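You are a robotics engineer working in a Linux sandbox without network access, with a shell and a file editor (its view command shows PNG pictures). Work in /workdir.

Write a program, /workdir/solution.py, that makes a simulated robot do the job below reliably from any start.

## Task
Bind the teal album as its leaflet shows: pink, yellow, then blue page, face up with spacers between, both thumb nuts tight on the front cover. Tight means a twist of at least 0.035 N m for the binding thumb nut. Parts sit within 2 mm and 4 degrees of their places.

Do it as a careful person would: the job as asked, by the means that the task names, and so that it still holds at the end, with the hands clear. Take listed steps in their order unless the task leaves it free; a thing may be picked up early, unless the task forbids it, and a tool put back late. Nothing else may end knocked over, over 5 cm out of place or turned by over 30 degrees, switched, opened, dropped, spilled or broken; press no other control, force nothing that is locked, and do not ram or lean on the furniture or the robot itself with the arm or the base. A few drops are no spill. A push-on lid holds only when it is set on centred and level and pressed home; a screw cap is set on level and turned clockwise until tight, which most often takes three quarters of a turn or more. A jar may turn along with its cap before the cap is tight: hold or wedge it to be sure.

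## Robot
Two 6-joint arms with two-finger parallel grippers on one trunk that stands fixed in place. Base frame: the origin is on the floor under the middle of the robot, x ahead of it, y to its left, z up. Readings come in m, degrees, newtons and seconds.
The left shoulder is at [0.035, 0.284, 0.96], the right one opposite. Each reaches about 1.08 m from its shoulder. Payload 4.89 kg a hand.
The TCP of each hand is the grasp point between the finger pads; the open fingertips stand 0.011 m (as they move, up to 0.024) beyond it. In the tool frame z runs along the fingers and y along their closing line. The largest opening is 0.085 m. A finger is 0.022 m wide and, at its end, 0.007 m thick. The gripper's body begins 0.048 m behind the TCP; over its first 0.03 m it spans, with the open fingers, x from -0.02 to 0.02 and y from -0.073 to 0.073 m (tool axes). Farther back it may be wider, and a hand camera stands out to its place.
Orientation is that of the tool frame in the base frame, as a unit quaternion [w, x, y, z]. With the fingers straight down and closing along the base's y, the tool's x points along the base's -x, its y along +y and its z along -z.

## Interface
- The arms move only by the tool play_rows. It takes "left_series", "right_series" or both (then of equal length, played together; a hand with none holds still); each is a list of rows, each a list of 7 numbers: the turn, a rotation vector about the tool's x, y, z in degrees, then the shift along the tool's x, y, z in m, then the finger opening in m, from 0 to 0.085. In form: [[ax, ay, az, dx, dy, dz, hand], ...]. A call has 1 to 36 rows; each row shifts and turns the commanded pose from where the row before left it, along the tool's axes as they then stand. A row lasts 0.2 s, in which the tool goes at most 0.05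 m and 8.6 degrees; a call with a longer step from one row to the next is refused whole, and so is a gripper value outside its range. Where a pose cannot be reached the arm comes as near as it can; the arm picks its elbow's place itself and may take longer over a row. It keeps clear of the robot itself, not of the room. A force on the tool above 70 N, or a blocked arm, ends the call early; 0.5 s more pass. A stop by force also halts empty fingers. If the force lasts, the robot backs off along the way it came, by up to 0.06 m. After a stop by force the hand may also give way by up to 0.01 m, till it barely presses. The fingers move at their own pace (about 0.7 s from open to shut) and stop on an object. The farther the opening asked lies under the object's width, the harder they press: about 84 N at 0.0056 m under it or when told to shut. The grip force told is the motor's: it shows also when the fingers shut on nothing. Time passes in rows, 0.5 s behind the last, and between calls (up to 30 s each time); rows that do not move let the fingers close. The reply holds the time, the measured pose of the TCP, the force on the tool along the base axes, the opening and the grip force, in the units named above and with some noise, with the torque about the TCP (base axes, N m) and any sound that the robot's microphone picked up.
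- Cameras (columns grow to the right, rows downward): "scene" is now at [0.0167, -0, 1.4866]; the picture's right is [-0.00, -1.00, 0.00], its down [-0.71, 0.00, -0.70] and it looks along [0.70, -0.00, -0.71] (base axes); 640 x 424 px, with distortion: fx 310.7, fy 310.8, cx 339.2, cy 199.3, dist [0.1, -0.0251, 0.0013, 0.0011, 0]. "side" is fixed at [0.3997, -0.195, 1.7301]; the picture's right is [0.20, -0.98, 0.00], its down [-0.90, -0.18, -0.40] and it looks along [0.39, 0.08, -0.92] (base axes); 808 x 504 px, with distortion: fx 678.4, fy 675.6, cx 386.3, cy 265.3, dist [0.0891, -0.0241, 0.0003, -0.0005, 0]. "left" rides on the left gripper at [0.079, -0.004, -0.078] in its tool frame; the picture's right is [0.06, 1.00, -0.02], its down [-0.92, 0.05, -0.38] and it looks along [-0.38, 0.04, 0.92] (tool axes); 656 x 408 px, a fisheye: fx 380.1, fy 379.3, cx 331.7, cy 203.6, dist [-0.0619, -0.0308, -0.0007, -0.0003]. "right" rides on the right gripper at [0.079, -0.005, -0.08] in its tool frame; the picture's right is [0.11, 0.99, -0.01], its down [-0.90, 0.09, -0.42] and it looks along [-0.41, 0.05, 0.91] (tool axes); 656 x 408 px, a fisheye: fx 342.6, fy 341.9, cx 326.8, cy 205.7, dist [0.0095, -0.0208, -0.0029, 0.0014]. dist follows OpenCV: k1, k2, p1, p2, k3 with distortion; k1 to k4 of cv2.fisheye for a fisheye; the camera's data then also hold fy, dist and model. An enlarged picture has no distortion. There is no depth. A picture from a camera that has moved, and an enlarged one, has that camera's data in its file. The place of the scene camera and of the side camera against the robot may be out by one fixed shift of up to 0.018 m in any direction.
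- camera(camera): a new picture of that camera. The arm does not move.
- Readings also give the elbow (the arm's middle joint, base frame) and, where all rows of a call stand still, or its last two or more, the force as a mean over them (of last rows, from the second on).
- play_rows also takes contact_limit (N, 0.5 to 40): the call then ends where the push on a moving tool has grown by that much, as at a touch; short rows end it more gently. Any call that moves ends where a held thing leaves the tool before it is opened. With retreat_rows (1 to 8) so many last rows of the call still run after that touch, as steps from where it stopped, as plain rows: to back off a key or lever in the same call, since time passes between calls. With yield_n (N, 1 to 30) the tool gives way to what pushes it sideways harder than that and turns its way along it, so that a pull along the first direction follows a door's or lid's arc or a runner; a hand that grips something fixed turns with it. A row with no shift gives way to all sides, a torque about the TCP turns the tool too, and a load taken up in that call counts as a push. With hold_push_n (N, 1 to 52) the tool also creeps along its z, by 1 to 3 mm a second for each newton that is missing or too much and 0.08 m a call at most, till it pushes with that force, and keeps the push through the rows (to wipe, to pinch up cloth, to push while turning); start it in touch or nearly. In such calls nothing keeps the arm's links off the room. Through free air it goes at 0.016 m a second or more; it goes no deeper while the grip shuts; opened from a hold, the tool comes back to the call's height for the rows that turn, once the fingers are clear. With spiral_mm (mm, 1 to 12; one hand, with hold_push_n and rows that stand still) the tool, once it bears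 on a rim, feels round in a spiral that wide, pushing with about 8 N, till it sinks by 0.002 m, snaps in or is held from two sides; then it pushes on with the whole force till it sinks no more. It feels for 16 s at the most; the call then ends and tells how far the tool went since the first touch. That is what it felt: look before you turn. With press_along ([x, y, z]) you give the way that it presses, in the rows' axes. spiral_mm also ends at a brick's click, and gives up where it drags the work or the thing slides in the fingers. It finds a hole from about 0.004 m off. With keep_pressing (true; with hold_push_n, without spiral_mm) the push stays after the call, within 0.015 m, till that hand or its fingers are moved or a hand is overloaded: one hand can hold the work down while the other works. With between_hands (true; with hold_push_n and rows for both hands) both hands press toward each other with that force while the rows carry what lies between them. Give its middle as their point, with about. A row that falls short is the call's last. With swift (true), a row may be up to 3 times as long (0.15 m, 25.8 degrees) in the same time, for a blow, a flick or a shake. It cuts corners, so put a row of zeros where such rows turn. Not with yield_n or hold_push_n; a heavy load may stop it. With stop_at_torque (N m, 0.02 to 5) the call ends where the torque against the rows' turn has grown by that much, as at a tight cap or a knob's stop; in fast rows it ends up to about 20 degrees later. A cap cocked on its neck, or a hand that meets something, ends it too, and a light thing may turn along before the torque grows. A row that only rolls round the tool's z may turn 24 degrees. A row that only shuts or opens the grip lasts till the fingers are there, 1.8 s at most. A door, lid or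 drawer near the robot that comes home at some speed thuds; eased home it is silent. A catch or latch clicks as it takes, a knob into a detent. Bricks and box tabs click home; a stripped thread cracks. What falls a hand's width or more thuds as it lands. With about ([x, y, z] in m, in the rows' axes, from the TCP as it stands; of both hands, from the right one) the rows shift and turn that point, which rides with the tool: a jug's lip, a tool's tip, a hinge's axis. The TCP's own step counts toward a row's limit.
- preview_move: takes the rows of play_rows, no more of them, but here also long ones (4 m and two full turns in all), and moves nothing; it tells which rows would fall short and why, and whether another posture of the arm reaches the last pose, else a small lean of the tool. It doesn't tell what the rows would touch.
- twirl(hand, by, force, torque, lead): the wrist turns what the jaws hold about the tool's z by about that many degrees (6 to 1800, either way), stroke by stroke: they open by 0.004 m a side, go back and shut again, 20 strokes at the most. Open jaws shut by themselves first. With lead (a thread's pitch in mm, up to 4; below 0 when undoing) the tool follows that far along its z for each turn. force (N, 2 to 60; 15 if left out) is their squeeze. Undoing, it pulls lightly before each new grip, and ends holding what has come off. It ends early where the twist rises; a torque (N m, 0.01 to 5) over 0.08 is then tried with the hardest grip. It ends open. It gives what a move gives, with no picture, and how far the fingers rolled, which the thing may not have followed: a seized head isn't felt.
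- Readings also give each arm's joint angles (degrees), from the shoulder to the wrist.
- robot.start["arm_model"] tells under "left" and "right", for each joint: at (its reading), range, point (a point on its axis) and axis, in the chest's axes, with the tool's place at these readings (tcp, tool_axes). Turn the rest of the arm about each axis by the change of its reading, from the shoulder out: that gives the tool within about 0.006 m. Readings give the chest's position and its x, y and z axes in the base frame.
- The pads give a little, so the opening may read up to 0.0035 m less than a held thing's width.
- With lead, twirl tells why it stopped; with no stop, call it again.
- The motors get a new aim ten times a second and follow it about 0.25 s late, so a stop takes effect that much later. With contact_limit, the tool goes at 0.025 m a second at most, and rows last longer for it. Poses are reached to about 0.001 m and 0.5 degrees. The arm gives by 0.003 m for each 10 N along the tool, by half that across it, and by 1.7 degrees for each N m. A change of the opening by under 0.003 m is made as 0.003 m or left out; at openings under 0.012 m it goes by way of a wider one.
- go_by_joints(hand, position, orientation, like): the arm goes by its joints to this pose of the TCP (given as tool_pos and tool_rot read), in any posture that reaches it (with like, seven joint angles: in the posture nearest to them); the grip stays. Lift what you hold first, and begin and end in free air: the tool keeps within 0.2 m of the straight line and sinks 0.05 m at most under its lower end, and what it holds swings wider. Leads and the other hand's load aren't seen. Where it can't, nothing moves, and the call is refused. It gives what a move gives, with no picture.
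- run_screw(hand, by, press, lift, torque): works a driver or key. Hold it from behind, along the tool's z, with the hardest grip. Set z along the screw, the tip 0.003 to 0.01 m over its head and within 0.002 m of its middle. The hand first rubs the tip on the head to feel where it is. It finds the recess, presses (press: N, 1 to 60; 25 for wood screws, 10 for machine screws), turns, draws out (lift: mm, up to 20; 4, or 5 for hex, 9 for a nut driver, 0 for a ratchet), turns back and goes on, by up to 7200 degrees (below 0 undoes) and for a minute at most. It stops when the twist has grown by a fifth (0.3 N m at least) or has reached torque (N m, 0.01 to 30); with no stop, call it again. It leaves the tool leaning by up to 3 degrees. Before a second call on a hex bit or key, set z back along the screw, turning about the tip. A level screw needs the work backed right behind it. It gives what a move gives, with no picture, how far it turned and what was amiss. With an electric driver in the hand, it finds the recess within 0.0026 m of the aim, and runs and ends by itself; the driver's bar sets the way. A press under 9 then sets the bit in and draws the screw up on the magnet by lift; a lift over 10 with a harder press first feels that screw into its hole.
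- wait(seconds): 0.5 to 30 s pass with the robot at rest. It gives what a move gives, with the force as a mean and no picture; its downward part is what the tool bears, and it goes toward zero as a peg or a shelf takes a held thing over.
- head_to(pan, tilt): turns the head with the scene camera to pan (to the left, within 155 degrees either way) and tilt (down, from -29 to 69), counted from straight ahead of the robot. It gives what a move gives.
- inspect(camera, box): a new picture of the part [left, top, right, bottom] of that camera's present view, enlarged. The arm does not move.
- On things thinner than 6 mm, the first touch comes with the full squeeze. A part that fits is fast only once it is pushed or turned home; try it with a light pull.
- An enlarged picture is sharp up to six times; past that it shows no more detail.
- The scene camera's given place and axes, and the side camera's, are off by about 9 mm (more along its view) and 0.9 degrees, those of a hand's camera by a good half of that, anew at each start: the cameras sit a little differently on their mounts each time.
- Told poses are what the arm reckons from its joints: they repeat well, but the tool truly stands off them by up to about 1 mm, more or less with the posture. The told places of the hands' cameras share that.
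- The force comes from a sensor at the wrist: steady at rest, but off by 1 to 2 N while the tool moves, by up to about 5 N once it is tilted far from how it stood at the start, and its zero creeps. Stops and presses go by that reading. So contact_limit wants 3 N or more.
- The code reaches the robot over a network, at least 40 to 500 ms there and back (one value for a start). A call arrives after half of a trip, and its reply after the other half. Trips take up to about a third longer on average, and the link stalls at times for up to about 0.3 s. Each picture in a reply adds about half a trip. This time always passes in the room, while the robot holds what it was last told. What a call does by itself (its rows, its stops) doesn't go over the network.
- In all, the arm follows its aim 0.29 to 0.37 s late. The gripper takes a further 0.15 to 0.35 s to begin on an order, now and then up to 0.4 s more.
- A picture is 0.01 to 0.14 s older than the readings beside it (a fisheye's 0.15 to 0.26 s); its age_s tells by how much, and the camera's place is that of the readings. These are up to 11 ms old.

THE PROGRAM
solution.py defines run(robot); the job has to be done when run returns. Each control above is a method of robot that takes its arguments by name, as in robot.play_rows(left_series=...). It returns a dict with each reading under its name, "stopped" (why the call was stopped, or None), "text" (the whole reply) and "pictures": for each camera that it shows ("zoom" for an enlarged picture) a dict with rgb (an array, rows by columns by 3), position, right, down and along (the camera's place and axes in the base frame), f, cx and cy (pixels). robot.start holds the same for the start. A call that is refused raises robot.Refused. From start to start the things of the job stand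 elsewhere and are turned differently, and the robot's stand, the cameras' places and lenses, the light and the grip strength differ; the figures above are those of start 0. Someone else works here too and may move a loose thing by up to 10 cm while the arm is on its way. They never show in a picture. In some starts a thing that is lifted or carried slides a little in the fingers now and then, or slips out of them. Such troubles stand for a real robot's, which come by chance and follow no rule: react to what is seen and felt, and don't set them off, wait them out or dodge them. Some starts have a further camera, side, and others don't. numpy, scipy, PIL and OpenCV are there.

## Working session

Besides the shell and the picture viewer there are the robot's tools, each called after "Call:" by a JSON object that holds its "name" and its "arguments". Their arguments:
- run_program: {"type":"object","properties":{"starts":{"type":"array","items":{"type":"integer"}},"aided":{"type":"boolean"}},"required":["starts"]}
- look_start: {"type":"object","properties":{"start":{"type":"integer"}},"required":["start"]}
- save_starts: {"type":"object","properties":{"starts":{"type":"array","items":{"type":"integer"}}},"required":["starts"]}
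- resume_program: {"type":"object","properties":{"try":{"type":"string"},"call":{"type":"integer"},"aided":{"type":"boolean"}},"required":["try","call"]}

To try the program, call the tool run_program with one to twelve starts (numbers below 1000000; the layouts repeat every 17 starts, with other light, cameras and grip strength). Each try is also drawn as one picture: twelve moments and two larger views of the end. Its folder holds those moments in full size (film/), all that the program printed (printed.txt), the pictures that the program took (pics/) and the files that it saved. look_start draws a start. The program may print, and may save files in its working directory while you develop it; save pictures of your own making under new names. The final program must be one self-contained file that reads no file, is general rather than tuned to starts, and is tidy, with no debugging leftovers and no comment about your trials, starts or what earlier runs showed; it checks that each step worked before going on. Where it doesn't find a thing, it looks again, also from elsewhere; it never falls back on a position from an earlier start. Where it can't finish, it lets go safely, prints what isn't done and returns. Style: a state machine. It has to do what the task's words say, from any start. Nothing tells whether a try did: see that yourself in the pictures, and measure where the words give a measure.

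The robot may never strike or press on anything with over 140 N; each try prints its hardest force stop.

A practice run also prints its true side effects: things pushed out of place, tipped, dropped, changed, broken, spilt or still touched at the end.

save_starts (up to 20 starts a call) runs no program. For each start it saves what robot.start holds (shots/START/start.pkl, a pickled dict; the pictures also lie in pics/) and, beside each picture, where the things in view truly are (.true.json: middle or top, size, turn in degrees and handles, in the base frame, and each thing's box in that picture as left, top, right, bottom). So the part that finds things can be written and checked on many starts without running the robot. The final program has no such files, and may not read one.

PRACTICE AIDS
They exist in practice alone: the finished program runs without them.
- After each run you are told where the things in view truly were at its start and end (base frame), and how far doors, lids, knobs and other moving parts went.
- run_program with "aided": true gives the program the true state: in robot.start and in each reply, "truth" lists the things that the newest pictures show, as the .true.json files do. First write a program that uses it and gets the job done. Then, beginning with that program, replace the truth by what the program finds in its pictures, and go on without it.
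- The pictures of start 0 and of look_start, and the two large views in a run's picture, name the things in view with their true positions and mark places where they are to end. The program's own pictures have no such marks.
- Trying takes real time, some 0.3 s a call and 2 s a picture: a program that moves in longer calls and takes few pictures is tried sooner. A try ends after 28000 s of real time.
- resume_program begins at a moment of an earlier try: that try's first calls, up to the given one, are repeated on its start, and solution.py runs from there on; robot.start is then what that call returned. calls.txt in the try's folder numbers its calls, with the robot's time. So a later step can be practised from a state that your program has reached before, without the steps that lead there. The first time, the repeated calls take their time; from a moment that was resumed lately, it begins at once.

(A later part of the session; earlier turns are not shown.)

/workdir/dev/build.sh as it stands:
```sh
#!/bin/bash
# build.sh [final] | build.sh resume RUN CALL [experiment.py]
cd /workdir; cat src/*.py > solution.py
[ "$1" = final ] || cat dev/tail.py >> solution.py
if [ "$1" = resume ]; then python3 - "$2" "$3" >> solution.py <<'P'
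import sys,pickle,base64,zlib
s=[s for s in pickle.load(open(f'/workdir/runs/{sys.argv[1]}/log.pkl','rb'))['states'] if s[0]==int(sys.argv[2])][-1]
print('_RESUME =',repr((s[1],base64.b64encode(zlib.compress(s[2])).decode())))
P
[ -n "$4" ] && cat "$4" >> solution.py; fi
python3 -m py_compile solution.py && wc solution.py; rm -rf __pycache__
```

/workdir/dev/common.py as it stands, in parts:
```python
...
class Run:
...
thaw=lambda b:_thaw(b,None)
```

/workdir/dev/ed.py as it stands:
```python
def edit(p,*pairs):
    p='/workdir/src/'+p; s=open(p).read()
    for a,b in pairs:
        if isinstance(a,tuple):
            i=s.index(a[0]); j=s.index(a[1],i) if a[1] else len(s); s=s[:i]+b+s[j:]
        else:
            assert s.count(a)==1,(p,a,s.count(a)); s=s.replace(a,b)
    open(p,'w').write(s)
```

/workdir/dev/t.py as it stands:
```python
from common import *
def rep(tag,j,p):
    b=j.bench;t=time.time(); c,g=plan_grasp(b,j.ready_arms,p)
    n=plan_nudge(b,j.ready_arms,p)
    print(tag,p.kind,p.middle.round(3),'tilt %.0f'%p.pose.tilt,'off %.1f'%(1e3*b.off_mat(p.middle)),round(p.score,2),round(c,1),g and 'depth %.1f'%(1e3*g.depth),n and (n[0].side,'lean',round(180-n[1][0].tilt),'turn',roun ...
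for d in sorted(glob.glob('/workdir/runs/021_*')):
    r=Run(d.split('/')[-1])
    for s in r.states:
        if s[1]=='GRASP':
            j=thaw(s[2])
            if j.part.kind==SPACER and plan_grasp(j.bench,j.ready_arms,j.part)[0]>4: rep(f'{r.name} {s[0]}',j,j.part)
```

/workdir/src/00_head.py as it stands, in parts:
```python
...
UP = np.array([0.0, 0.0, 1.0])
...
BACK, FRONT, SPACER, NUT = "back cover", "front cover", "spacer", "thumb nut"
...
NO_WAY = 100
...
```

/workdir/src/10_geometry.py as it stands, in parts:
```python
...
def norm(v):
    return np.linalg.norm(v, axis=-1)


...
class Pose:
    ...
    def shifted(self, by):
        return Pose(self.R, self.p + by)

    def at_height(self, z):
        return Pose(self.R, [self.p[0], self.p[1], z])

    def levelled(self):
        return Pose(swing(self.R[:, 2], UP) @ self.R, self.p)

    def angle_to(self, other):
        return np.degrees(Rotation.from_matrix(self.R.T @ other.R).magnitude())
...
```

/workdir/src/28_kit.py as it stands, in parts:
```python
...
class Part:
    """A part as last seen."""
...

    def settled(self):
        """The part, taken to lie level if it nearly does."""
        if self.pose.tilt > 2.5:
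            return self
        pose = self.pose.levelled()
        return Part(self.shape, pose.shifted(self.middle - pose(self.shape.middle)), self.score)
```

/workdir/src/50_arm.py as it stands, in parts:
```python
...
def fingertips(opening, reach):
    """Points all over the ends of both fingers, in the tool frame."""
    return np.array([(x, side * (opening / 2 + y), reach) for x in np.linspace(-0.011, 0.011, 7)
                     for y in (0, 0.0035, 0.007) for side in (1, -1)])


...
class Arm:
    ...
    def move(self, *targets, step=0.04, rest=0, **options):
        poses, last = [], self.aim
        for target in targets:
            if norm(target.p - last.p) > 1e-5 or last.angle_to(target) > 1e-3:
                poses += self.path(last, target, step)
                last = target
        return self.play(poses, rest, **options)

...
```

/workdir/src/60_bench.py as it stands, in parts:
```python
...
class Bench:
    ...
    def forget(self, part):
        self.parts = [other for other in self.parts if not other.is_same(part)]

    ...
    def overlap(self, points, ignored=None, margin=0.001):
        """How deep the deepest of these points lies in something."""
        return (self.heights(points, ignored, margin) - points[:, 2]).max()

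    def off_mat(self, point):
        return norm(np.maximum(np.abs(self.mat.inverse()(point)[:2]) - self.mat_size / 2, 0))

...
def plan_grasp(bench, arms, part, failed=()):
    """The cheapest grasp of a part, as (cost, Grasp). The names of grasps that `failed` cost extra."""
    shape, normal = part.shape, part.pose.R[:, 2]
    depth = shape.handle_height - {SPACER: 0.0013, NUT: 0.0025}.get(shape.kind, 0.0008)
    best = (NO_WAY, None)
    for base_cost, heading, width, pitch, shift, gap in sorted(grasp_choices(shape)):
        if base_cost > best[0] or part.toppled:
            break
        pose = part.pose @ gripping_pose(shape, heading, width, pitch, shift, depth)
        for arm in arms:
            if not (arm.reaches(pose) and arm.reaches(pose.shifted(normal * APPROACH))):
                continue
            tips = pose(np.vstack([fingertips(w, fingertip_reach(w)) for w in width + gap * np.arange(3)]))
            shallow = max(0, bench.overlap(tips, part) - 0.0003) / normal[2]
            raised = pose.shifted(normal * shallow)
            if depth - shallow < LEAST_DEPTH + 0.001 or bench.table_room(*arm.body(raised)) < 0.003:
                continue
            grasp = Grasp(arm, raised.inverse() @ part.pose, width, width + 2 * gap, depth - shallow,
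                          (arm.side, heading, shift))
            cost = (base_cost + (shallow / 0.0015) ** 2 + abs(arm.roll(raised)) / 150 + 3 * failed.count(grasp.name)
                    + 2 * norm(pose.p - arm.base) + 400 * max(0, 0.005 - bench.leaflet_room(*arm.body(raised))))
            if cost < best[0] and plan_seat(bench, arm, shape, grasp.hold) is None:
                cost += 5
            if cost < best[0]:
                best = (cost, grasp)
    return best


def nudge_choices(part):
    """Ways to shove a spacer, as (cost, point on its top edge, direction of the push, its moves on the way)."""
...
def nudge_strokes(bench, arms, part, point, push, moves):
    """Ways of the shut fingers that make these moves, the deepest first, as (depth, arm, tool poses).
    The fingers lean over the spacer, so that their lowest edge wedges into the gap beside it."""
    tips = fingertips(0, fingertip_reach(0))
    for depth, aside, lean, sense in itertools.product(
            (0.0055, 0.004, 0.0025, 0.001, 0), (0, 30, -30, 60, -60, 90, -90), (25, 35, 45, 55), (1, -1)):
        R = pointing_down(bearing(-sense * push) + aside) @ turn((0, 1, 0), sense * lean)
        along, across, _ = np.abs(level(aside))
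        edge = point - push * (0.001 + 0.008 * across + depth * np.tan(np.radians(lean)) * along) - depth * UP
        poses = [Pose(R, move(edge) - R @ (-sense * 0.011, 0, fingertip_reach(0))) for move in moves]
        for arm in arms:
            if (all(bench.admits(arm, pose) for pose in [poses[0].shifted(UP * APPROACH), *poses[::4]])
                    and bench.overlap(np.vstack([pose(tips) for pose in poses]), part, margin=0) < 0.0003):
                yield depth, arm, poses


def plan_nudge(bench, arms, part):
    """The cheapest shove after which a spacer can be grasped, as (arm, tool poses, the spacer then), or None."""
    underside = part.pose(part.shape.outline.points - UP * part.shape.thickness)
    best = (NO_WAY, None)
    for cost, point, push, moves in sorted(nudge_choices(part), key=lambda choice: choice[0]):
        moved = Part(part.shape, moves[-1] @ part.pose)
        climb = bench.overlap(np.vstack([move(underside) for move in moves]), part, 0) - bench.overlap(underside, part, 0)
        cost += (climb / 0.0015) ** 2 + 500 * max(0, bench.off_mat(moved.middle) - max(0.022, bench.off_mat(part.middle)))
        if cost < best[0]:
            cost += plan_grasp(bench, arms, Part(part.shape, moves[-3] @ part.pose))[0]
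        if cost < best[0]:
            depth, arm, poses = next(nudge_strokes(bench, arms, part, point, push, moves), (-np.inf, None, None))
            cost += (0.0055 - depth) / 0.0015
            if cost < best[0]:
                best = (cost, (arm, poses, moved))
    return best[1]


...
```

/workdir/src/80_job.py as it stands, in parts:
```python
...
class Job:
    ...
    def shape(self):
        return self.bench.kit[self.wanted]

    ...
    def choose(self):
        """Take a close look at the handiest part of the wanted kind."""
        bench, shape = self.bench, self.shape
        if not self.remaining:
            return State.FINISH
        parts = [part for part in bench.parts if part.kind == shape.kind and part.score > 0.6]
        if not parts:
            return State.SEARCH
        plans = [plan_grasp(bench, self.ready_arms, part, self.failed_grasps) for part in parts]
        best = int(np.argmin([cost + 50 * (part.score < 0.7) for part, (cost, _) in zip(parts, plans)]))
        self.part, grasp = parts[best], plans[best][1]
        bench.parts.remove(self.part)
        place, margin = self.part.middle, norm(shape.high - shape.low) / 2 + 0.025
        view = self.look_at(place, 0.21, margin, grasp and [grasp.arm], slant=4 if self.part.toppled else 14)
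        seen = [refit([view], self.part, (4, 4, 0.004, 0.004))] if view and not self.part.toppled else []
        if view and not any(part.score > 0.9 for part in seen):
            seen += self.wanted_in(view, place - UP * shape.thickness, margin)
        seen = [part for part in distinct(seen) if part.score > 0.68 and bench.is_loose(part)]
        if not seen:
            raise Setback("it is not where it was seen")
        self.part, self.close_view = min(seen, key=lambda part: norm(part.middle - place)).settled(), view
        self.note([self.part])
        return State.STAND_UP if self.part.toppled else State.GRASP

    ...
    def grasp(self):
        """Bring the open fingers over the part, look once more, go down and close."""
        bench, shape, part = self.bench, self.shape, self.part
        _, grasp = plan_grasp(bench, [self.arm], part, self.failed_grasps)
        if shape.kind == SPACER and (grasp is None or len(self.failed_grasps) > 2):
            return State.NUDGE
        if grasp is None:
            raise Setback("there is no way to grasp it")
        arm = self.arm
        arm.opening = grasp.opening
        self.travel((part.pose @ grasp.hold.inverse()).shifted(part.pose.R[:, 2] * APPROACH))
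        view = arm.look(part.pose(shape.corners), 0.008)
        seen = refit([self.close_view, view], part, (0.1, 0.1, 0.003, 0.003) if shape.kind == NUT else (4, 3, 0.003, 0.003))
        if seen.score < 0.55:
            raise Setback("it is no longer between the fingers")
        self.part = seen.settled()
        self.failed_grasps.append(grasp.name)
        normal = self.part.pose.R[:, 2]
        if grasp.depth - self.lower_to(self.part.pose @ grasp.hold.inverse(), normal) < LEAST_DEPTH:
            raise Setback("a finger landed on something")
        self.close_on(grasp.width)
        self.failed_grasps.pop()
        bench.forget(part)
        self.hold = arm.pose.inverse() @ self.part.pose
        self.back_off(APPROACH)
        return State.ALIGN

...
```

View /workdir/dev/m.png

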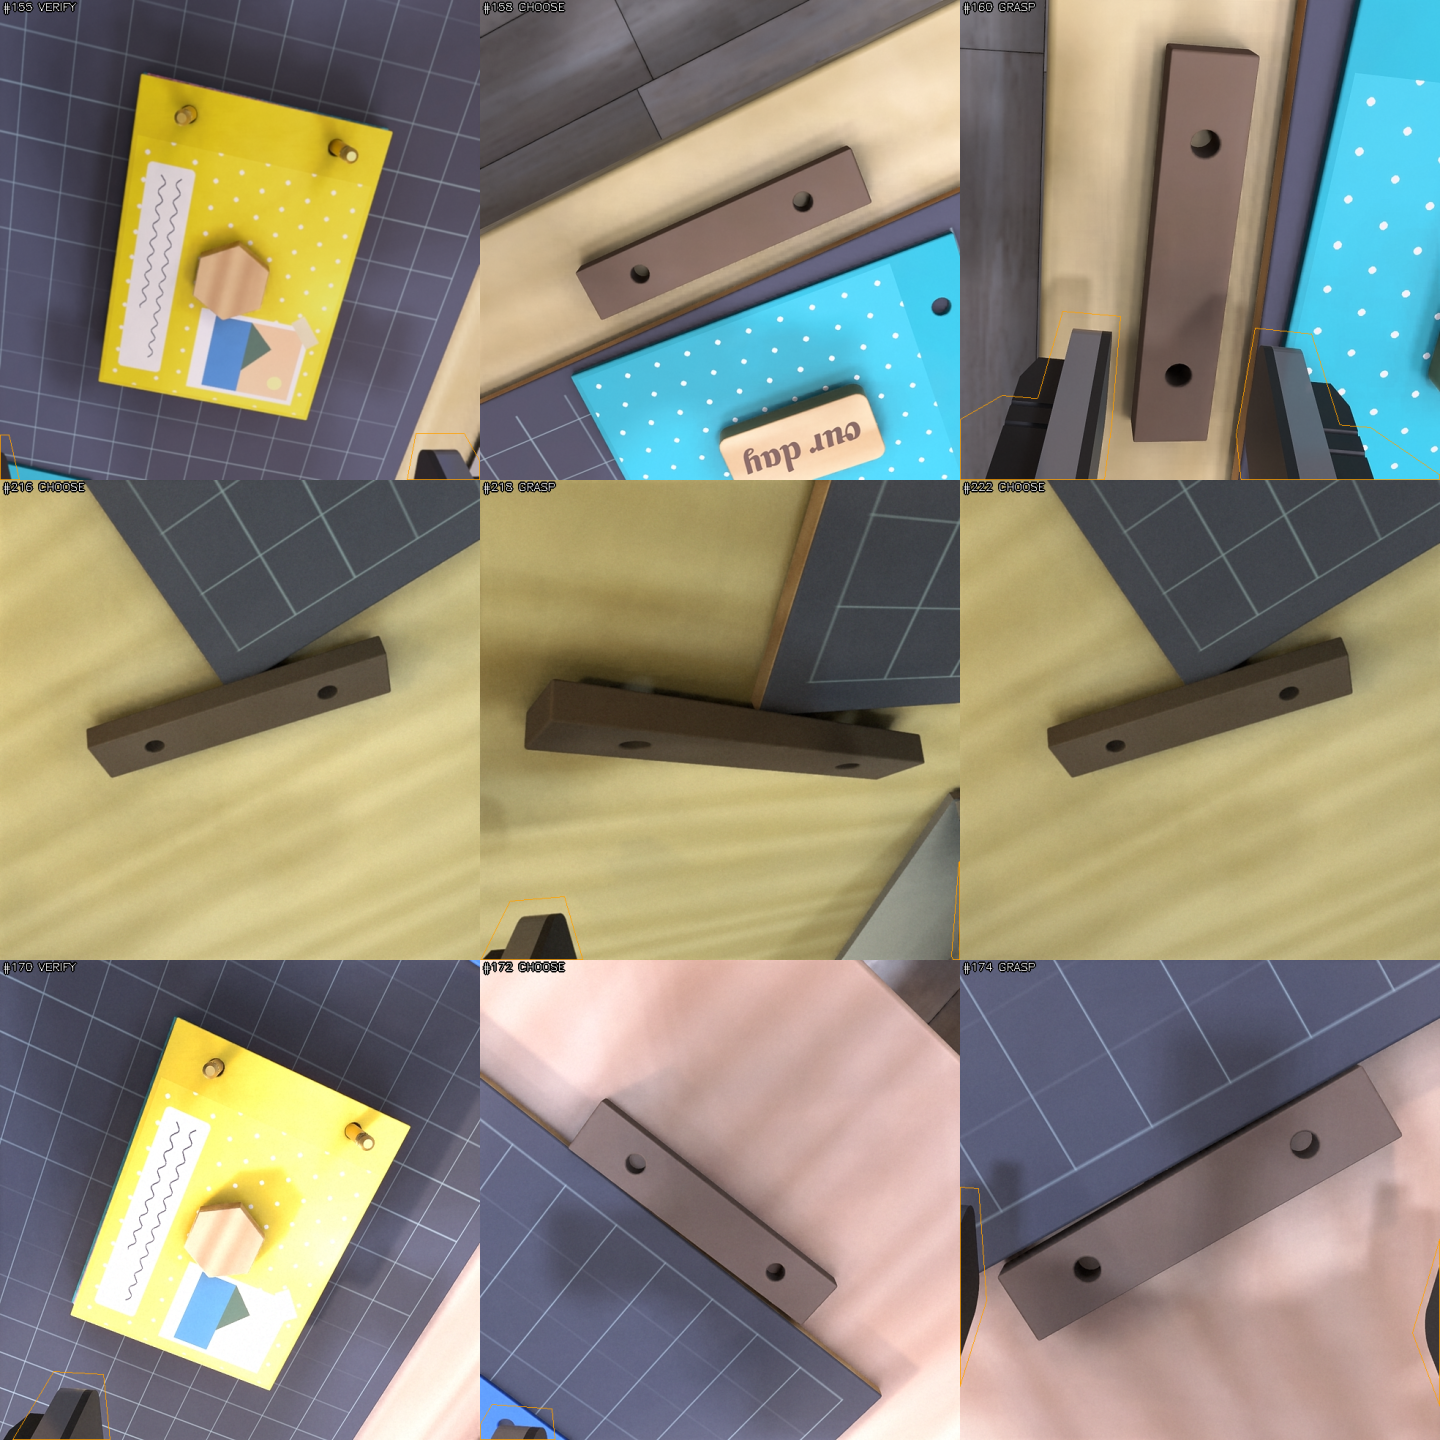

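```bash
cd /workdir/dev && cat > e1.py <<'E'
from ed import edit
edit('28_kit.py',(('    def settled(self):',None),'''    def levelled(self):
        pose = self.pose.levelled()
        return Part(self.shape, pose.shifted(self.middle - pose(self.shape.middle)), self.score)
'''))
edit('60_bench.py',
('''    def off_mat(self, point):''','''    def ground_under(self, part):
        """The height of what a part lies on, or None if that is not one level surface."""
        heights = self.heights(part.pose(part.shape.outline.points), part)
        return heights[0] if np.ptp(heights) < 0.0005 else None

    def settled(self, part):
        """The part, taken to lie level if it nearly does. A spacer is too narrow to show its roll well."""
        roll, slope = np.degrees(np.arcsin(np.minimum(np.abs(part.pose.R[2, :2]), 1)))
        doubt = 12 if part.kind == SPACER and self.ground_under(part) else 2.5
        return part.levelled() if slope < 2.5 and roll < doubt else part

    def shoved(self, part, move):
        """The part after a level move, dropped flat if that takes it off what propped it up."""
        part = Part(part.shape, move @ part.pose)
        ground = self.ground_under(part)
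        return Part(part.shape, part.pose.levelled().at_height(ground + part.shape.thickness)) if ground else part

    def off_mat(self, point):'''),
(('def plan_nudge(','        if cost < best[0]:\n            depth, arm'),'''def plan_nudge(bench, arms, part):
    """The cheapest shove after which a spacer can be grasped, as (arm, tool poses, the spacer then), or None."""
    bench = copy.copy(bench)
    bench.forget(part)
    underside = part.pose(part.shape.outline.points - UP * part.shape.thickness)
    best = (NO_WAY, None)
    for cost, point, push, moves in sorted(nudge_choices(part), key=lambda choice: choice[0]):
        moved = bench.shoved(part, moves[-1])
        climb = bench.overlap(np.vstack([move(underside) for move in moves]), margin=0) - bench.overlap(underside, margin=0)
        cost += (climb / 0.0015) ** 2 + 500 * max(0, bench.off_mat(moved.middle) - max(0.022, bench.off_mat(part.middle)))
        for outcome in (moved, bench.shoved(part, moves[-3])):
            if cost < best[0]:
                cost += plan_grasp(bench, arms, outcome)[0] / 2
'''),
('pose in poses]), part, margin=0) < 0.0003','pose in poses]), margin=0) < 0.0003'))
edit('80_job.py',
('self.part, self.close_view = min(seen, key=lambda part: norm(part.middle - place)).settled(), view','self.part, self.close_view = bench.settled(min(seen, key=lambda part: norm(part.middle - place))), view'),
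('self.part = seen.settled()','self.part = bench.settled(seen)'))
E
python3 e1.py; sed -i 's/if j.part.kind==SPACER and/j.part=j.bench.settled(j.part); j.bench.forget(j.part)\n            if j.part.kind==SPACER and/' t.py; python3 t.py
```

```text
021_start18 173 spacer [ 0.992 -0.079  0.752] tilt 9 off 0.0 0.94 9.6 depth 4.2 ('right', 'lean', 45, 'turn', 41, array([-16.,  43.,   0.]), 'depth 4.2', 'then 5.6') 5.0
021_start20 228 spacer [ 1.051 -0.135  0.746] tilt 0 off 0.0 0.99 100 None ('right', 'lean', 45, 'turn', 80, array([-86.,   2.,   0.]), 'depth 5.5', 'then 5.0') 3.0
021_start20 240 spacer [ 1.049 -0.138  0.746] tilt 0 off 0.0 0.99 100 None ('right', 'lean', 35, 'turn', 40, array([-32., -32.,   0.]), 'depth 5.5', 'then 5.8') 3.0
021_start20 252 spacer [ 1.043 -0.148  0.747] tilt 0 off 0.0 1.0 7.5 depth 6.4 ('right', 'lean', 55, 'turn', 0, array([ -8., -15.,   0.]), 'depth 5.5', 'then 6.5') 3.3
021_start20 258 spacer [ 1.042 -0.148  0.747] tilt 0 off 0.0 1.0 7.5 depth 6.4 ('right', 'lean', 55, 'turn', 0, array([ -8., -15.,   0.]), 'depth 5.5', 'then 6.5') 3.3
021_start22 52 spacer [0.581 0.287 0.75 ] tilt 0 off 16.4 0.92 100 None ('right', 'lean', 25, 'turn', 0, array([-5.,  5.,  0.]), 'depth 4.0', 'then 1.4') 2.1
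021_start22 172 spacer [0.587 0.282 0.748] tilt 0 off 8.8 0.99 100 None ('right', 'lean', 25, 'turn', 0, array([-11.,  13.,   0.]), 'depth 0.0', 'then 1.4') 13.3
021_start22 185 spacer [ 1.073 -0.174  0.754] tilt 9 off 16.1 0.96 100 None ('right', 'lean', 55, 'turn', 60, array([-20., -64.,   0.]), 'depth 4.9', 'then 6.6') 3.0
021_start22 255 spacer [0.586 0.284 0.749] tilt 0 off 10.2 1.0 100 None ('right', 'lean', 25, 'turn', 0, array([-7.,  9.,  0.]), 'depth 1.0', 'then 1.4') 4.5
021_start22 268 spacer [0.585 0.286 0.749] tilt 0 off 12.8 0.98 100 None ('right', 'lean', 25, 'turn', 0, array([-7.,  9.,  0.]), 'depth 2.5', 'then 1.4') 4.3
021_start24 158 spacer [ 0.771 -0.158  0.741] tilt 0 off 17.1 1.0 100 None ('right', 'lean', 35, 'turn', 0, array([-4., -5.,  0.]), 'depth 4.0', 'then 1.9') 1.9
021_start24 171 spacer [ 1.015 -0.103  0.745] tilt 0 off 20.9 1.0 6.6 depth 5.0 ('right', 'lean', 35, 'turn', 0, array([ 4., -6.,  0.]), 'depth 4.0', 'then 5.8') 1.3
021_start27 213 spacer [ 1.023 -0.217  0.743] tilt 0 off 0.0 1.0 4.9 depth 6.5 ('right', 'lean', 25, 'turn', 0, array([-5.,  5.,  0.]), 'depth 5.5', 'then 4.9') 3.0
021_start28 217 spacer [ 1.012 -0.112  0.754] tilt 0 off 0.0 1.0 15.2 depth 6.4 ('right', 'lean', 25, 'turn', 40, array([-43.,  14.,   0.]), 'depth 5.5', 'then 5.0') 3.5
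021_start32 216 spacer [ 0.933 -0.209  0.759] tilt 27 off 7.5 1.0 100 None ('right', 'lean', 25, 'turn', 34, array([21.,  9.,  0.]), 'depth -2.8', 'then 4.5') 3.4
021_start32 222 spacer [ 0.933 -0.209  0.758] tilt 27 off 7.5 1.0 100 None ('right', 'lean', 25, 'turn', 34, array([21.,  9.,  0.]), 'depth -2.8', 'then 4.5') 3.4
```

```bash
cd /workdir/dev && python3 - <<'E'
from common import *
r=Run('021_start32'); j=thaw([s for s in r.states if s[0]==216][-1][2]); b=j.bench; p=j.part; b.forget(p)
print(p.pose.R,p.pose.p,b.mat.p)
for cost,point,push,moves in sorted(nudge_choices(p),key=lambda c:c[0])[:10]:
    m=b.shoved(p,moves[-1])
    s=next(nudge_strokes(b,j.ready_arms,p,point,push,moves),None)
    print(round(cost,2),point,push,round(m.pose.tilt),plan_grasp(b,j.ready_arms,m)[0],plan_grasp(b,j.ready_arms,b.shoved(p,moves[-3]))[0],s and (s[0],s[2][0](fingertips(0,.0238))[:,2].min()))
E
```

```text
[[-0.7868  0.4636  0.4074]
 [-0.4144 -0.8861  0.2079]
 [ 0.4574 -0.0052  0.8893]] [ 0.9331 -0.209   0.7585] [ 0.6124 -0.0573  0.7535]
0.35 [ 0.9263 -0.2126  0.7625] [0.8848 0.4659 0.    ] 0 5.100883475423204 4.637157909222624 None
0.35 [ 0.94   -0.2054  0.7545] [-0.8848 -0.4659  0.    ] 27 100 100 (0.0055, np.float64(0.7490134773753282))
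0.6 [ 0.9263 -0.2126  0.7625] [0.8848 0.4659 0.    ] 0 4.619941076104021 4.404634063195531 None
0.6 [ 0.94   -0.2054  0.7545] [-0.8848 -0.4659  0.    ] 27 100 100 (0.0055, np.float64(0.7490134773753282))
0.85 [ 0.9263 -0.2126  0.7625] [0.8848 0.4659 0.    ] 0 5.926541421938902 3.8870219173098826 None
0.85 [ 0.94   -0.2054  0.7545] [-0.8848 -0.4659  0.    ] 27 100 100 (0.0055, np.float64(0.7490134773753282))
1.5 [ 0.9402 -0.2392  0.7624] [0.8848 0.4659 0.    ] 0 4.510382945107416 3.872708514747323 (0.001, np.float64(0.7613511004039055))
1.5 [ 0.9124 -0.186   0.7627] [0.8848 0.4659 0.    ] 0 3.9847119576362484 5.517200114222317 None
1.5 [ 0.9539 -0.2319  0.7544] [-0.8848 -0.4659  0.    ] 27 100 100 (0.0055, np.float64(0.7488566224301637))
1.5 [ 0.9261 -0.1788  0.7547] [-0.8848 -0.4659  0.    ] 27 100 45.698621440104304 (0.0055, np.float64(0.7491703323204928))
```

```bash
cd /workdir/dev && python3 - <<'E'
from ed import edit
edit('60_bench.py',('(25, 35, 45, 55), (1, -1)):','(25, 10, 0, 35, 45, 55), (1, -1)):'))
E
python3 t.py | cut -c1-200 | grep -E "start(22|32|24)"; ./build.sh
```

```text
021_start22 52 spacer [0.581 0.287 0.75 ] tilt 0 off 16.4 0.92 100 None ('right', 'lean', 25, 'turn', 0, array([-5.,  5.,  0.]), 'depth 4.0', 'then 1.4') 2.5
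021_start22 172 spacer [0.587 0.282 0.748] tilt 0 off 8.8 0.99 100 None ('right', 'lean', 25, 'turn', 0, array([-11.,  13.,   0.]), 'depth 0.0', 'then 1.4') 16.8
021_start22 185 spacer [ 1.073 -0.174  0.754] tilt 9 off 16.1 0.96 100 None ('right', 'lean', 55, 'turn', 60, array([-20., -64.,   0.]), 'depth 4.9', 'then 6.6') 3.2
021_start22 255 spacer [0.586 0.284 0.749] tilt 0 off 10.2 1.0 100 None ('right', 'lean', 25, 'turn', 0, array([-7.,  9.,  0.]), 'depth 1.0', 'then 1.4') 5.6
021_start22 268 spacer [0.585 0.286 0.749] tilt 0 off 12.8 0.98 100 None ('right', 'lean', 25, 'turn', 0, array([-7.,  9.,  0.]), 'depth 2.5', 'then 1.4') 5.5
021_start24 158 spacer [ 0.771 -0.158  0.741] tilt 0 off 17.1 1.0 100 None ('right', 'lean', 35, 'turn', 0, array([-4., -5.,  0.]), 'depth 4.0', 'then 1.9') 2.1
021_start24 171 spacer [ 1.015 -0.103  0.745] tilt 0 off 20.9 1.0 6.6 depth 5.0 ('right', 'lean', 35, 'turn', 0, array([ 4., -6.,  0.]), 'depth 4.0', 'then 5.8') 1.3
021_start32 216 spacer [ 0.933 -0.209  0.759] tilt 27 off 7.5 1.0 100 None ('right', 'lean', 0, 'turn', 27, array([11.,  6.,  0.]), 'depth 1.5', 'then 4.6') 2.1
021_start32 222 spacer [ 0.933 -0.209  0.758] tilt 27 off 7.5 1.0 100 None ('right', 'lean', 0, 'turn', 27, array([11.,  6.,  0.]), 'depth 1.5', 'then 4.6') 2.1
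  2153  12379 104896 solution.py
```

```bash
cd /workdir && dev/build.sh && ls runs | tail -3 && grep -n "def forget\|def behind_post\|def settled\|def shoved\|def wanted_in" solution.py
```

```text
  2153  12379 104896 solution.py
021_start28
021_start32
021_start33
963:    def forget_calibration(self):
1204:    def behind_post(self, view, part):
1208:    def forget(self, part):
1242:    def settled(self, part):
1248:    def shoved(self, part, move):
1683:    def wanted_in(self, view, around, radius, rises=(0,)):
```

Call:
{"name": "run_program", "arguments": {"starts": [12,20,21,22,24,32,33,26,29,30,31,17]}}

```text
start 12: the program ran to its end; ended at 1043 s after 480 calls; force stops 0; side effects: none; picture: runs/022_start12/film.png
truly, at the start (base frame, m): spacer strip middle [0.447, -0.148, 0.744], turned -170.0 degrees; pink album page middle [0.677, -0.642, 0.747], turned -82.0 degrees; spacer strip middle [0.632, -0.194, 0.746], turned -80.0 degrees; yellow album page middle [0.522, -0.3, 0.747], turned -85.0 degrees; spacer strip middle [0.601, -0.783, 0.746], turned -59.0 degrees; blue album page middle [0.647, -0.289, 0.747], turned -88.0 degrees; spacer strip middle [0.761, -0.808, 0.74], turned 84.0 degrees; album front cover middle [0.538, -0.651, 0.747], turned 106.0 degrees; binding thumb nut middle [0.48, -0.462, 0.747], turned 33.0 degrees; binding thumb nut middle [0.493, -0.56, 0.747], turned -52.0 degrees; album parts board middle [0.599, -0.471, 0.739], turned -85.0 degrees; album back cover middle [0.624, -0.471, 0.767], turned -85.0 degrees
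truly, at the end (base frame, m): spacer strip middle [0.618, -0.421, 0.749], turned 95.0 degrees; pink album page middle [0.622, -0.47, 0.757], turned -85.0 degrees; spacer strip middle [0.618, -0.421, 0.777], turned -85.0 degrees; yellow album page middle [0.622, -0.47, 0.766], turned -85.0 degrees; spacer strip middle [0.618, -0.421, 0.758], turned -85.0 degrees; blue album page middle [0.622, -0.47, 0.775], turned -85.0 degrees; spacer strip middle [0.618, -0.421, 0.767], turned 95.0 degrees; album front cover middle [0.623, -0.473, 0.785], turned -85.0 degrees; binding thumb nut middle [0.644, -0.418, 0.789], turned -142.0 degrees; binding thumb nut middle [0.592, -0.423, 0.789], turned 161.0 degrees
ALIGN, front cover: the arm stopped (stopped in row 36 (right hand): the held thing left the tool; the commanded pose is now the measured one)
MOUNT, thumb nut: it is caught on the posts
The album is bound and both thumb nuts are tight.

start 20: the program ran to its end; ended at 1073 s after 456 calls; force stops 0; side effects: none; picture: runs/022_start20/film.png
truly, at the start (base frame, m): spacer strip middle [0.49, 0.248, 0.741], turned 57.0 degrees; pink album page middle [0.944, -0.066, 0.745], turned -40.0 degrees; spacer strip middle [0.577, 0.32, 0.742], turned -4.0 degrees; yellow album page middle [0.595, 0.1, 0.745], turned -43.0 degrees; spacer strip middle [0.943, -0.252, 0.744], turned -38.0 degrees; blue album page middle [0.678, 0.187, 0.745], turned -46.0 degrees; spacer strip middle [1.05, -0.134, 0.744], turned -154.0 degrees; album front cover middle [0.854, -0.203, 0.745], turned -146.0 degrees; binding thumb nut middle [0.687, -0.013, 0.745], turned 85.0 degrees; binding thumb nut middle [0.745, -0.11, 0.745], turned 20.0 degrees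; album parts board middle [0.77, 0.017, 0.737], turned -43.0 degrees; album back cover middle [0.787, 0.032, 0.766], turned -43.0 degrees
truly, at the end (base frame, m): spacer strip middle [0.744, 0.066, 0.747], turned 134.0 degrees; pink album page middle [0.781, 0.029, 0.755], turned -45.0 degrees; spacer strip middle [0.744, 0.066, 0.756], turned -45.0 degrees; yellow album page middle [0.781, 0.029, 0.765], turned -45.0 degrees; spacer strip middle [0.744, 0.066, 0.766], turned -45.0 degrees; blue album page middle [0.781, 0.03, 0.775], turned -45.0 degrees; spacer strip middle [0.744, 0.066, 0.776], turned -45.0 degrees; album front cover middle [0.783, 0.028, 0.785], turned -45.0 degrees; binding thumb nut middle [0.763, 0.086, 0.789], turned 24.0 degrees; binding thumb nut middle [0.725, 0.047, 0.789], turned -40.0 degrees; yellow t-shirt middle [0.408, 0.841, 0.736], its own corners (two of the hem, then the upper outer ends) [[0.376, 0.589, 0.736], [0.158, 0.796, 0.737], [0.31, 1.073, 0.737], [0.645, 0.757, 0.737]], the middle of its top edge [0.532, 0.972, 0.736], 100% lying open
The album is bound and both thumb nuts are tight.

start 21: the program ran to its end; ended at 1038 s after 448 calls; force stops 0; side effects: none; picture: runs/022_start21/film.png
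truly, at the start (base frame, m): spacer strip middle [0.443, 0.37, 0.735], turned 122.0 degrees; pink album page middle [0.857, 0.018, 0.741], turned -37.0 degrees; spacer strip middle [0.339, 0.242, 0.738], turned 8.0 degrees; yellow album page middle [0.496, 0.157, 0.741], turned -40.0 degrees; spacer strip middle [0.864, -0.225, 0.738], turned 169.0 degrees; blue album page middle [0.576, 0.252, 0.741], turned -43.0 degrees; spacer strip middle [0.945, -0.071, 0.74], turned -53.0 degrees; album front cover middle [0.796, -0.099, 0.742], turned -58.0 degrees; binding thumb nut middle [0.585, 0.011, 0.742], turned 115.0 degrees; binding thumb nut middle [0.66, -0.045, 0.742], turned -172.0 degrees; album leaflet middle [0.832, 0.292, 0.863], turned -42.0 degrees; album back cover middle [0.694, 0.104, 0.762], turned -40.0 degrees; album parts board middle [0.677, 0.087, 0.734], turned -40.0 degrees
truly, at the end (base frame, m): spacer strip middle [0.65, 0.139, 0.743], turned 139.0 degrees; pink album page middle [0.69, 0.105, 0.752], turned -41.0 degrees; spacer strip middle [0.65, 0.139, 0.753], turned -41.0 degrees; yellow album page middle [0.69, 0.104, 0.762], turned -41.0 degrees; spacer strip middle [0.65, 0.139, 0.763], turned 139.0 degrees; blue album page middle [0.69, 0.105, 0.772], turned -41.0 degrees; spacer strip middle [0.65, 0.139, 0.773], turned 139.0 degrees; album front cover middle [0.692, 0.103, 0.782], turned -40.0 degrees; binding thumb nut middle [0.668, 0.16, 0.786], turned 129.0 degrees; binding thumb nut middle [0.632, 0.118, 0.786], turned -157.0 degrees; yellow t-shirt middle [0.265, 0.888, 0.733], its own corners (two of the hem, then the upper outer ends) [[0.249, 0.634, 0.733], [0.018, 0.827, 0.733], [0.153, 1.113, 0.734], [0.506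, 0.818, 0.734]], the middle of its top edge [0.38, 1.026, 0.732], 100% lying open
GRASP, spacer: it is no longer between the fingers
The album is bound and both thumb nuts are tight.

start 22: the program ran to its end; ended at 1232 s after 567 calls; force stops 0; side effects: none; picture: runs/022_start22/film.png
truly, at the start (base frame, m): spacer strip middle [0.485, 0.185, 0.752], turned -166.0 degrees; pink album page middle [0.923, -0.115, 0.753], turned -49.0 degrees; spacer strip middle [0.582, 0.287, 0.746], turned 130.0 degrees; yellow album page middle [0.599, 0.096, 0.753], turned -52.0 degrees; spacer strip middle [0.951, -0.258, 0.752], turned -82.0 degrees; blue album page middle [0.696, 0.173, 0.753], turned -55.0 degrees; spacer strip middle [1.073, -0.174, 0.75], turned -122.0 degrees; album front cover middle [0.821, -0.243, 0.753], turned 6.0 degrees; binding thumb nut middle [0.669, -0.072, 0.753], turned 137.0 degrees; binding thumb nut middle [0.701, -0.112, 0.753], turned -139.0 degrees; album parts board middle [0.761, -0.01, 0.745], turned -52.0 degrees; album back cover middle [0.781, 0.003, 0.773], turned -52.0 degrees; album leaflet middle [1.008, 0.137, 0.875], turned -51.0 degrees
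truly, at the end (base frame, m): spacer strip middle [0.734, 0.034, 0.774], turned -57.0 degrees; pink album page middle [0.762, -0.009, 0.763], turned -57.0 degrees; spacer strip middle [0.733, 0.034, 0.755], turned 123.0 degrees; yellow album page middle [0.762, -0.009, 0.773], turned -57.0 degrees; spacer strip middle [0.733, 0.034, 0.764], turned -57.0 degrees; blue album page middle [0.761, -0.01, 0.783], turned -57.0 degrees; spacer strip middle [0.733, 0.034, 0.784], turned 123.0 degrees; album front cover middle [0.763, -0.012, 0.793], turned -57.0 degrees; binding thumb nut middle [0.756, 0.049, 0.797], turned 97.0 degrees; binding thumb nut middle [0.711, 0.019, 0.797], turned -180.0 degrees; yellow t-shirt middle [0.522, 0.858, 0.744], its own corners (two of the hem, then the upper outer ends) [[0.454, 0.613, 0.744], [0.268, 0.85, 0.745], [0.459, 1.102, 0.745], [0.744, 0.74, 0.745]], the middle of its top edge [0.663, 0.97, 0.744], 100% lying open
CHOOSE, spacer: it is not where it was seen
RELOCATE, spacer: the album is nowhere to be seen
RELOCATE, spacer: the album is nowhere to be seen
CHOOSE, thumb nut: it is not where it was seen
The album is bound and both thumb nuts are tight.

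start 24: the program ran to its end; ended at 795 s after 371 calls; force stops 0; side effects: none; picture: runs/022_start24/film.png
truly, at the start (base frame, m): spacer strip middle [0.428, 0.237, 0.742], turned -29.0 degrees; pink album page middle [0.894, 0.006, 0.745], turned -36.0 degrees; spacer strip middle [0.545, 0.394, 0.738], turned -116.0 degrees; yellow album page middle [0.537, 0.137, 0.745], turned -39.0 degrees; spacer strip middle [0.771, -0.157, 0.738], turned 50.0 degrees; blue album page middle [0.614, 0.232, 0.745], turned -42.0 degrees; spacer strip middle [1.015, -0.102, 0.741], turned -55.0 degrees; album front cover middle [0.818, -0.103, 0.745], turned -42.0 degrees; binding thumb nut middle [0.614, 0.018, 0.745], turned -16.0 degrees; binding thumb nut middle [0.703, -0.065, 0.745], turned -74.0 degrees; album back cover middle [0.732, 0.089, 0.765], turned -39.0 degrees; album parts board middle [0.716, 0.072, 0.737], turned -39.0 degrees; album leaflet middle [0.928, 0.231, 0.867], turned -38.0 degrees
truly, at the end (base frame, m): spacer strip middle [0.617, 0.097, 0.747], turned -71.0 degrees; pink album page middle [0.633, 0.048, 0.755], turned -71.0 degrees; spacer strip middle [0.616, 0.097, 0.756], turned -71.0 degrees; yellow album page middle [0.633, 0.048, 0.765], turned -71.0 degrees; spacer strip middle [0.616, 0.097, 0.766], turned 110.0 degrees; blue album page middle [0.633, 0.048, 0.774], turned -71.0 degrees; spacer strip middle [0.616, 0.097, 0.775], turned -70.0 degrees; album front cover middle [0.634, 0.046, 0.784], turned -70.0 degrees; binding thumb nut middle [0.641, 0.106, 0.794], turned -52.0 degrees; binding thumb nut middle [0.703, -0.065, 0.745], turned -74.0 degrees; yellow t-shirt middle [0.289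, 0.864, 0.736], its own corners (two of the hem, then the upper outer ends) [[0.278, 0.61, 0.736], [0.043, 0.799, 0.737], [0.173, 1.088, 0.737], [0.532, 0.799, 0.737]], the middle of its top edge [0.402, 1.005, 0.736], 100% lying open
MOUNT, thumb nut: it is caught on the posts
RELOCATE, thumb nut: the album is nowhere to be seen
RELOCATE, thumb nut: the album is nowhere to be seen
RELOCATE, thumb nut: the album is nowhere to be seen
RELOCATE, thumb nut: the album is nowhere to be seen
RELOCATE, thumb nut: the album is nowhere to be seen
Not done: thumb nut, thumb nut

start 32: the program ran to its end; ended at 848 s after 350 calls; force stops 0; side effects: none; picture: runs/022_start32/film.png
truly, at the start (base frame, m): spacer strip middle [0.432, 0.179, 0.757], turned 99.0 degrees; pink album page middle [0.78, -0.151, 0.758], turned -45.0 degrees; spacer strip middle [0.514, 0.233, 0.757], turned 122.0 degrees; yellow album page middle [0.444, 0.037, 0.758], turned -48.0 degrees; spacer strip middle [0.765, -0.315, 0.757], turned 119.0 degrees; blue album page middle [0.538, 0.12, 0.758], turned -51.0 degrees; spacer strip middle [0.931, -0.21, 0.755], turned -153.0 degrees; album front cover middle [0.679, -0.239, 0.759], turned 132.0 degrees; binding thumb nut middle [0.47, -0.076, 0.759], turned 23.0 degrees; binding thumb nut middle [0.553, -0.145, 0.759], turned 116.0 degrees; album parts board middle [0.613, -0.057, 0.75], turned -48.0 degrees; album back cover middle [0.632, -0.043, 0.779], turned -48.0 degrees; album leaflet middle [0.839, 0.099, 0.88], turned -49.0 degrees
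truly, at the end (base frame, m): spacer strip middle [0.393, 0.131, 0.757], turned 98.0 degrees; pink album page middle [0.627, -0.042, 0.768], turned -49.0 degrees; spacer strip middle [0.593, -0.003, 0.767], turned 131.0 degrees; yellow album page middle [0.444, 0.037, 0.758], turned -48.0 degrees; spacer strip middle [0.606, -0.009, 0.76], turned 132.0 degrees; blue album page middle [0.538, 0.12, 0.758], turned -51.0 degrees; spacer strip middle [0.516, -0.01, 0.757], turned 132.0 degrees; album front cover middle [0.679, -0.239, 0.759], turned 132.0 degrees; binding thumb nut middle [0.47, -0.076, 0.759], turned 23.0 degrees; binding thumb nut middle [0.553, -0.145, 0.759], turned 116.0 degrees; yellow t-shirt middle [0.319, 0.794, 0.75], its own corners (two of the hem, then the upper outer ends) [[0.267, 0.545, 0.749], [0.066, 0.77, 0.75], [0.241, 1.033, 0.751], [0.548, 0.69, 0.751]], the middle of its top edge [0.453, 0.914, 0.749], 100% lying open
GRASP, spacer: it is no longer between the fingers
CHOOSE, spacer: it is not where it was seen
ALIGN, spacer: the arm stopped (stopped in row 14 (right hand): the held thing left the tool; the commanded pose is now the measured one)
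THREAD, spacer: it stuck 7 mm above its seat
THREAD, spacer: it stuck 7 mm above its seat
THREAD, spacer: it stuck 7 mm above its seat
THREAD, spacer: it stuck 7 mm above its seat
THREAD, spacer: it stuck 7 mm above its seat
THREAD, spacer: it stuck 16 mm above its seat
GRASP, spacer: it is no longer between the fingers
GRASP, spacer: it is no longer between the fingers
THREAD, spacer: it stuck 7 mm above its seat
THREAD, spacer: it stuck 7 mm above its seat
THREAD, spacer: it stuck 7 mm above its seat
THREAD, spacer: it stuck 7 mm above its seat
THREAD, spacer: it stuck 7 mm above its seat
THREAD, spacer: it stuck 9 mm above its seat
THREAD, spacer: it stuck 7 mm above its seat
THREAD, spacer: it stuck 8 mm above its seat
Not done: spacer, yellow page, spacer, blue page, spacer, front cover, thumb nut, thumb nut

start 33: the simulator could not run this start; take another

start 26: the program ran to its end; ended at 844 s after 354 calls; force stops 0; side effects: none; picture: runs/022_start26/film.png
truly, at the start (base frame, m): spacer strip middle [0.414, 0.277, 0.739], turned -164.0 degrees; pink album page middle [0.869, -0.006, 0.742], turned -38.0 degrees; spacer strip middle [0.354, 0.209, 0.739], turned -94.0 degrees; yellow album page middle [0.517, 0.141, 0.742], turned -41.0 degrees; spacer strip middle [0.872, -0.18, 0.741], turned -14.0 degrees; blue album page middle [0.598, 0.233, 0.742], turned -44.0 degrees; spacer strip middle [0.96, -0.073, 0.741], turned 122.0 degrees; album front cover middle [0.767, -0.095, 0.742], turned 166.0 degrees; binding thumb nut middle [0.565, 0.031, 0.742], turned -133.0 degrees; binding thumb nut middle [0.628, -0.002, 0.742], turned -122.0 degrees; album back cover middle [0.711, 0.084, 0.762], turned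 -41.0 degrees; album parts board middle [0.693, 0.067, 0.734], turned -41.0 degrees; album leaflet middle [0.898, 0.241, 0.864], turned -37.0 degrees
truly, at the end (base frame, m): spacer strip middle [0.669, 0.117, 0.753], turned -41.0 degrees; pink album page middle [0.706, 0.085, 0.752], turned -41.0 degrees; spacer strip middle [0.668, 0.117, 0.744], turned -41.0 degrees; yellow album page middle [0.706, 0.085, 0.761], turned -41.0 degrees; spacer strip middle [0.669, 0.117, 0.762], turned -41.0 degrees; blue album page middle [0.706, 0.086, 0.77], turned -40.0 degrees; spacer strip middle [0.655, 0.138, 0.741], turned 139.0 degrees; album front cover middle [0.767, -0.095, 0.742], turned 166.0 degrees; binding thumb nut middle [0.565, 0.031, 0.742], turned -133.0 degrees; binding thumb nut middle [0.628, -0.002, 0.742], turned -122.0 degrees; yellow t-shirt middle [0.302, 0.878, 0.734], its own corners (two of the hem, then the upper outer ends) [[0.279, 0.625, 0.733], [0.054, 0.824, 0.734], [0.196, 1.107, 0.735], [0.542, 0.802, 0.735]], the middle of its top edge [0.421, 1.013, 0.733], 100% lying open
GRASP, spacer: it is no longer between the fingers
THREAD, pink page: it stuck 13 mm above its seat
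THREAD, spacer: the arm stopped (stopped in row 2 (right hand): the force on the tool changed by as much as was asked; the commanded pose now lies on the row's line, as far along as the tool got)
THREAD, spacer: the arm stopped (stopped in row 2 (right hand): the force on the tool changed by as much as was asked; the commanded pose now lies on the row's line, as far along as the tool got)
THREAD, spacer: the arm stopped (stopped in row 2 (right hand): the force on the tool changed by as much as was asked; the commanded pose now lies on the row's line, as far along as the tool got)
THREAD, spacer: it is caught on the posts
THREAD, spacer: the arm stopped (stopped in row 2 (right hand): the force on the tool changed by as much as was asked; the commanded pose now lies on the row's line, as far along as the tool got)
THREAD, spacer: the arm stopped (stopped in row 2 (right hand): the force on the tool changed by as much as was asked; the commanded pose now lies on the row's line, as far along as the tool got)
THREAD, spacer: the arm stopped (stopped in row 2 (right hand): the force on the tool changed by as much as was asked; the commanded pose now lies on the row's line, as far along as the tool got)
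THREAD, spacer: the arm stopped (stopped in row 2 (right hand): the force on the tool changed by as much as was asked; the commanded pose now lies on the row's line, as far along as the tool got)
THREAD, spacer: the arm stopped (stopped in row 5 (right hand): the held thing left the tool; the commanded pose is now the measured one)
VERIFY, spacer: it is not seen on its seat
NUDGE, spacer: there is no way to get at it
Not done: spacer, front cover, thumb nut, thumb nut

start 29: the program ran to its end; ended at 1168 s after 485 calls; force stops 0; side effects: none; picture: runs/022_start29/film.png
truly, at the start (base frame, m): spacer strip middle [0.447, -0.148, 0.744], turned -170.0 degrees; pink album page middle [0.677, -0.642, 0.747], turned -82.0 degrees; spacer strip middle [0.632, -0.194, 0.746], turned -80.0 degrees; yellow album page middle [0.522, -0.3, 0.747], turned -85.0 degrees; spacer strip middle [0.601, -0.783, 0.746], turned -59.0 degrees; blue album page middle [0.648, -0.289, 0.747], turned -88.0 degrees; spacer strip middle [0.761, -0.808, 0.74], turned 84.0 degrees; album front cover middle [0.538, -0.651, 0.747], turned 106.0 degrees; binding thumb nut middle [0.48, -0.462, 0.747], turned 33.0 degrees; binding thumb nut middle [0.493, -0.56, 0.747], turned -52.0 degrees
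truly, at the end (base frame, m): spacer strip middle [0.621, -0.422, 0.758], turned 92.0 degrees; pink album page middle [0.622, -0.472, 0.757], turned -89.0 degrees; spacer strip middle [0.621, -0.422, 0.749], turned -89.0 degrees; yellow album page middle [0.622, -0.472, 0.766], turned -88.0 degrees; spacer strip middle [0.621, -0.422, 0.767], turned -88.0 degrees; blue album page middle [0.622, -0.472, 0.776], turned -88.0 degrees; spacer strip middle [0.621, -0.422, 0.777], turned 91.0 degrees; album front cover middle [0.622, -0.474, 0.785], turned -89.0 degrees; binding thumb nut middle [0.647, -0.422, 0.789], turned -146.0 degrees; binding thumb nut middle [0.595, -0.423, 0.789], turned 159.0 degrees
GRASP, spacer: it is no longer between the fingers
GRASP, spacer: it is no longer between the fingers
GRASP, spacer: a finger landed on something
GRASP, spacer: it is no longer between the fingers
ALIGN, spacer: the arm stopped (stopped in row 12 (right hand): the held thing left the tool; the commanded pose is now the measured one)
CHOOSE, spacer: it is not where it was seen
The album is bound and both thumb nuts are tight.

start 30: the simulator could not run this start; take another

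start 31: the program ran to its end; ended at 1249 s after 526 calls; force stops 0; side effects: none; picture: runs/022_start31/film.png
truly, at the start (base frame, m): spacer strip middle [0.356, 0.049, 0.744], turned -163.0 degrees; pink album page middle [0.845, -0.225, 0.747], turned -46.0 degrees; spacer strip middle [0.503, 0.096, 0.746], turned 126.0 degrees; yellow album page middle [0.514, -0.041, 0.747], turned -49.0 degrees; spacer strip middle [0.835, -0.389, 0.746], turned -114.0 degrees; blue album page middle [0.612, 0.044, 0.747], turned -52.0 degrees; spacer strip middle [0.953, -0.296, 0.746], turned 29.0 degrees; album front cover middle [0.745, -0.289, 0.748], turned -46.0 degrees; binding thumb nut middle [0.592, -0.177, 0.748], turned -104.0 degrees; binding thumb nut middle [0.632, -0.21, 0.748], turned 171.0 degrees; album back cover middle [0.7, -0.118, 0.768], turned -49.0 degrees; album parts board middle [0.68, -0.133, 0.739], turned -49.0 degrees; album leaflet middle [0.91, 0.033, 0.869], turned -54.0 degrees
truly, at the end (base frame, m): spacer strip middle [0.657, -0.08, 0.749], turned -49.0 degrees; pink album page middle [0.691, -0.121, 0.758], turned -51.0 degrees; spacer strip middle [0.657, -0.08, 0.759], turned 129.0 degrees; yellow album page middle [0.691, -0.121, 0.768], turned -51.0 degrees; spacer strip middle [0.657, -0.08, 0.769], turned -51.0 degrees; blue album page middle [0.691, -0.121, 0.778], turned -51.0 degrees; spacer strip middle [0.657, -0.08, 0.779], turned 130.0 degrees; album front cover middle [0.692, -0.123, 0.788], turned -50.0 degrees; binding thumb nut middle [0.678, -0.062, 0.792], turned -104.0 degrees; binding thumb nut middle [0.635, -0.098, 0.792], turned 170.0 degrees; yellow t-shirt middle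 [0.399, 0.722, 0.739], its own corners (two of the hem, then the upper outer ends) [[0.344, 0.474, 0.738], [0.146, 0.702, 0.739], [0.325, 0.963, 0.74], [0.627, 0.615, 0.74]], the middle of its top edge [0.535, 0.841, 0.738], 100% lying open
THREAD, spacer: it is caught on the posts
The album is bound and both thumb nuts are tight.

start 17: the simulator could not run this start; take another
```

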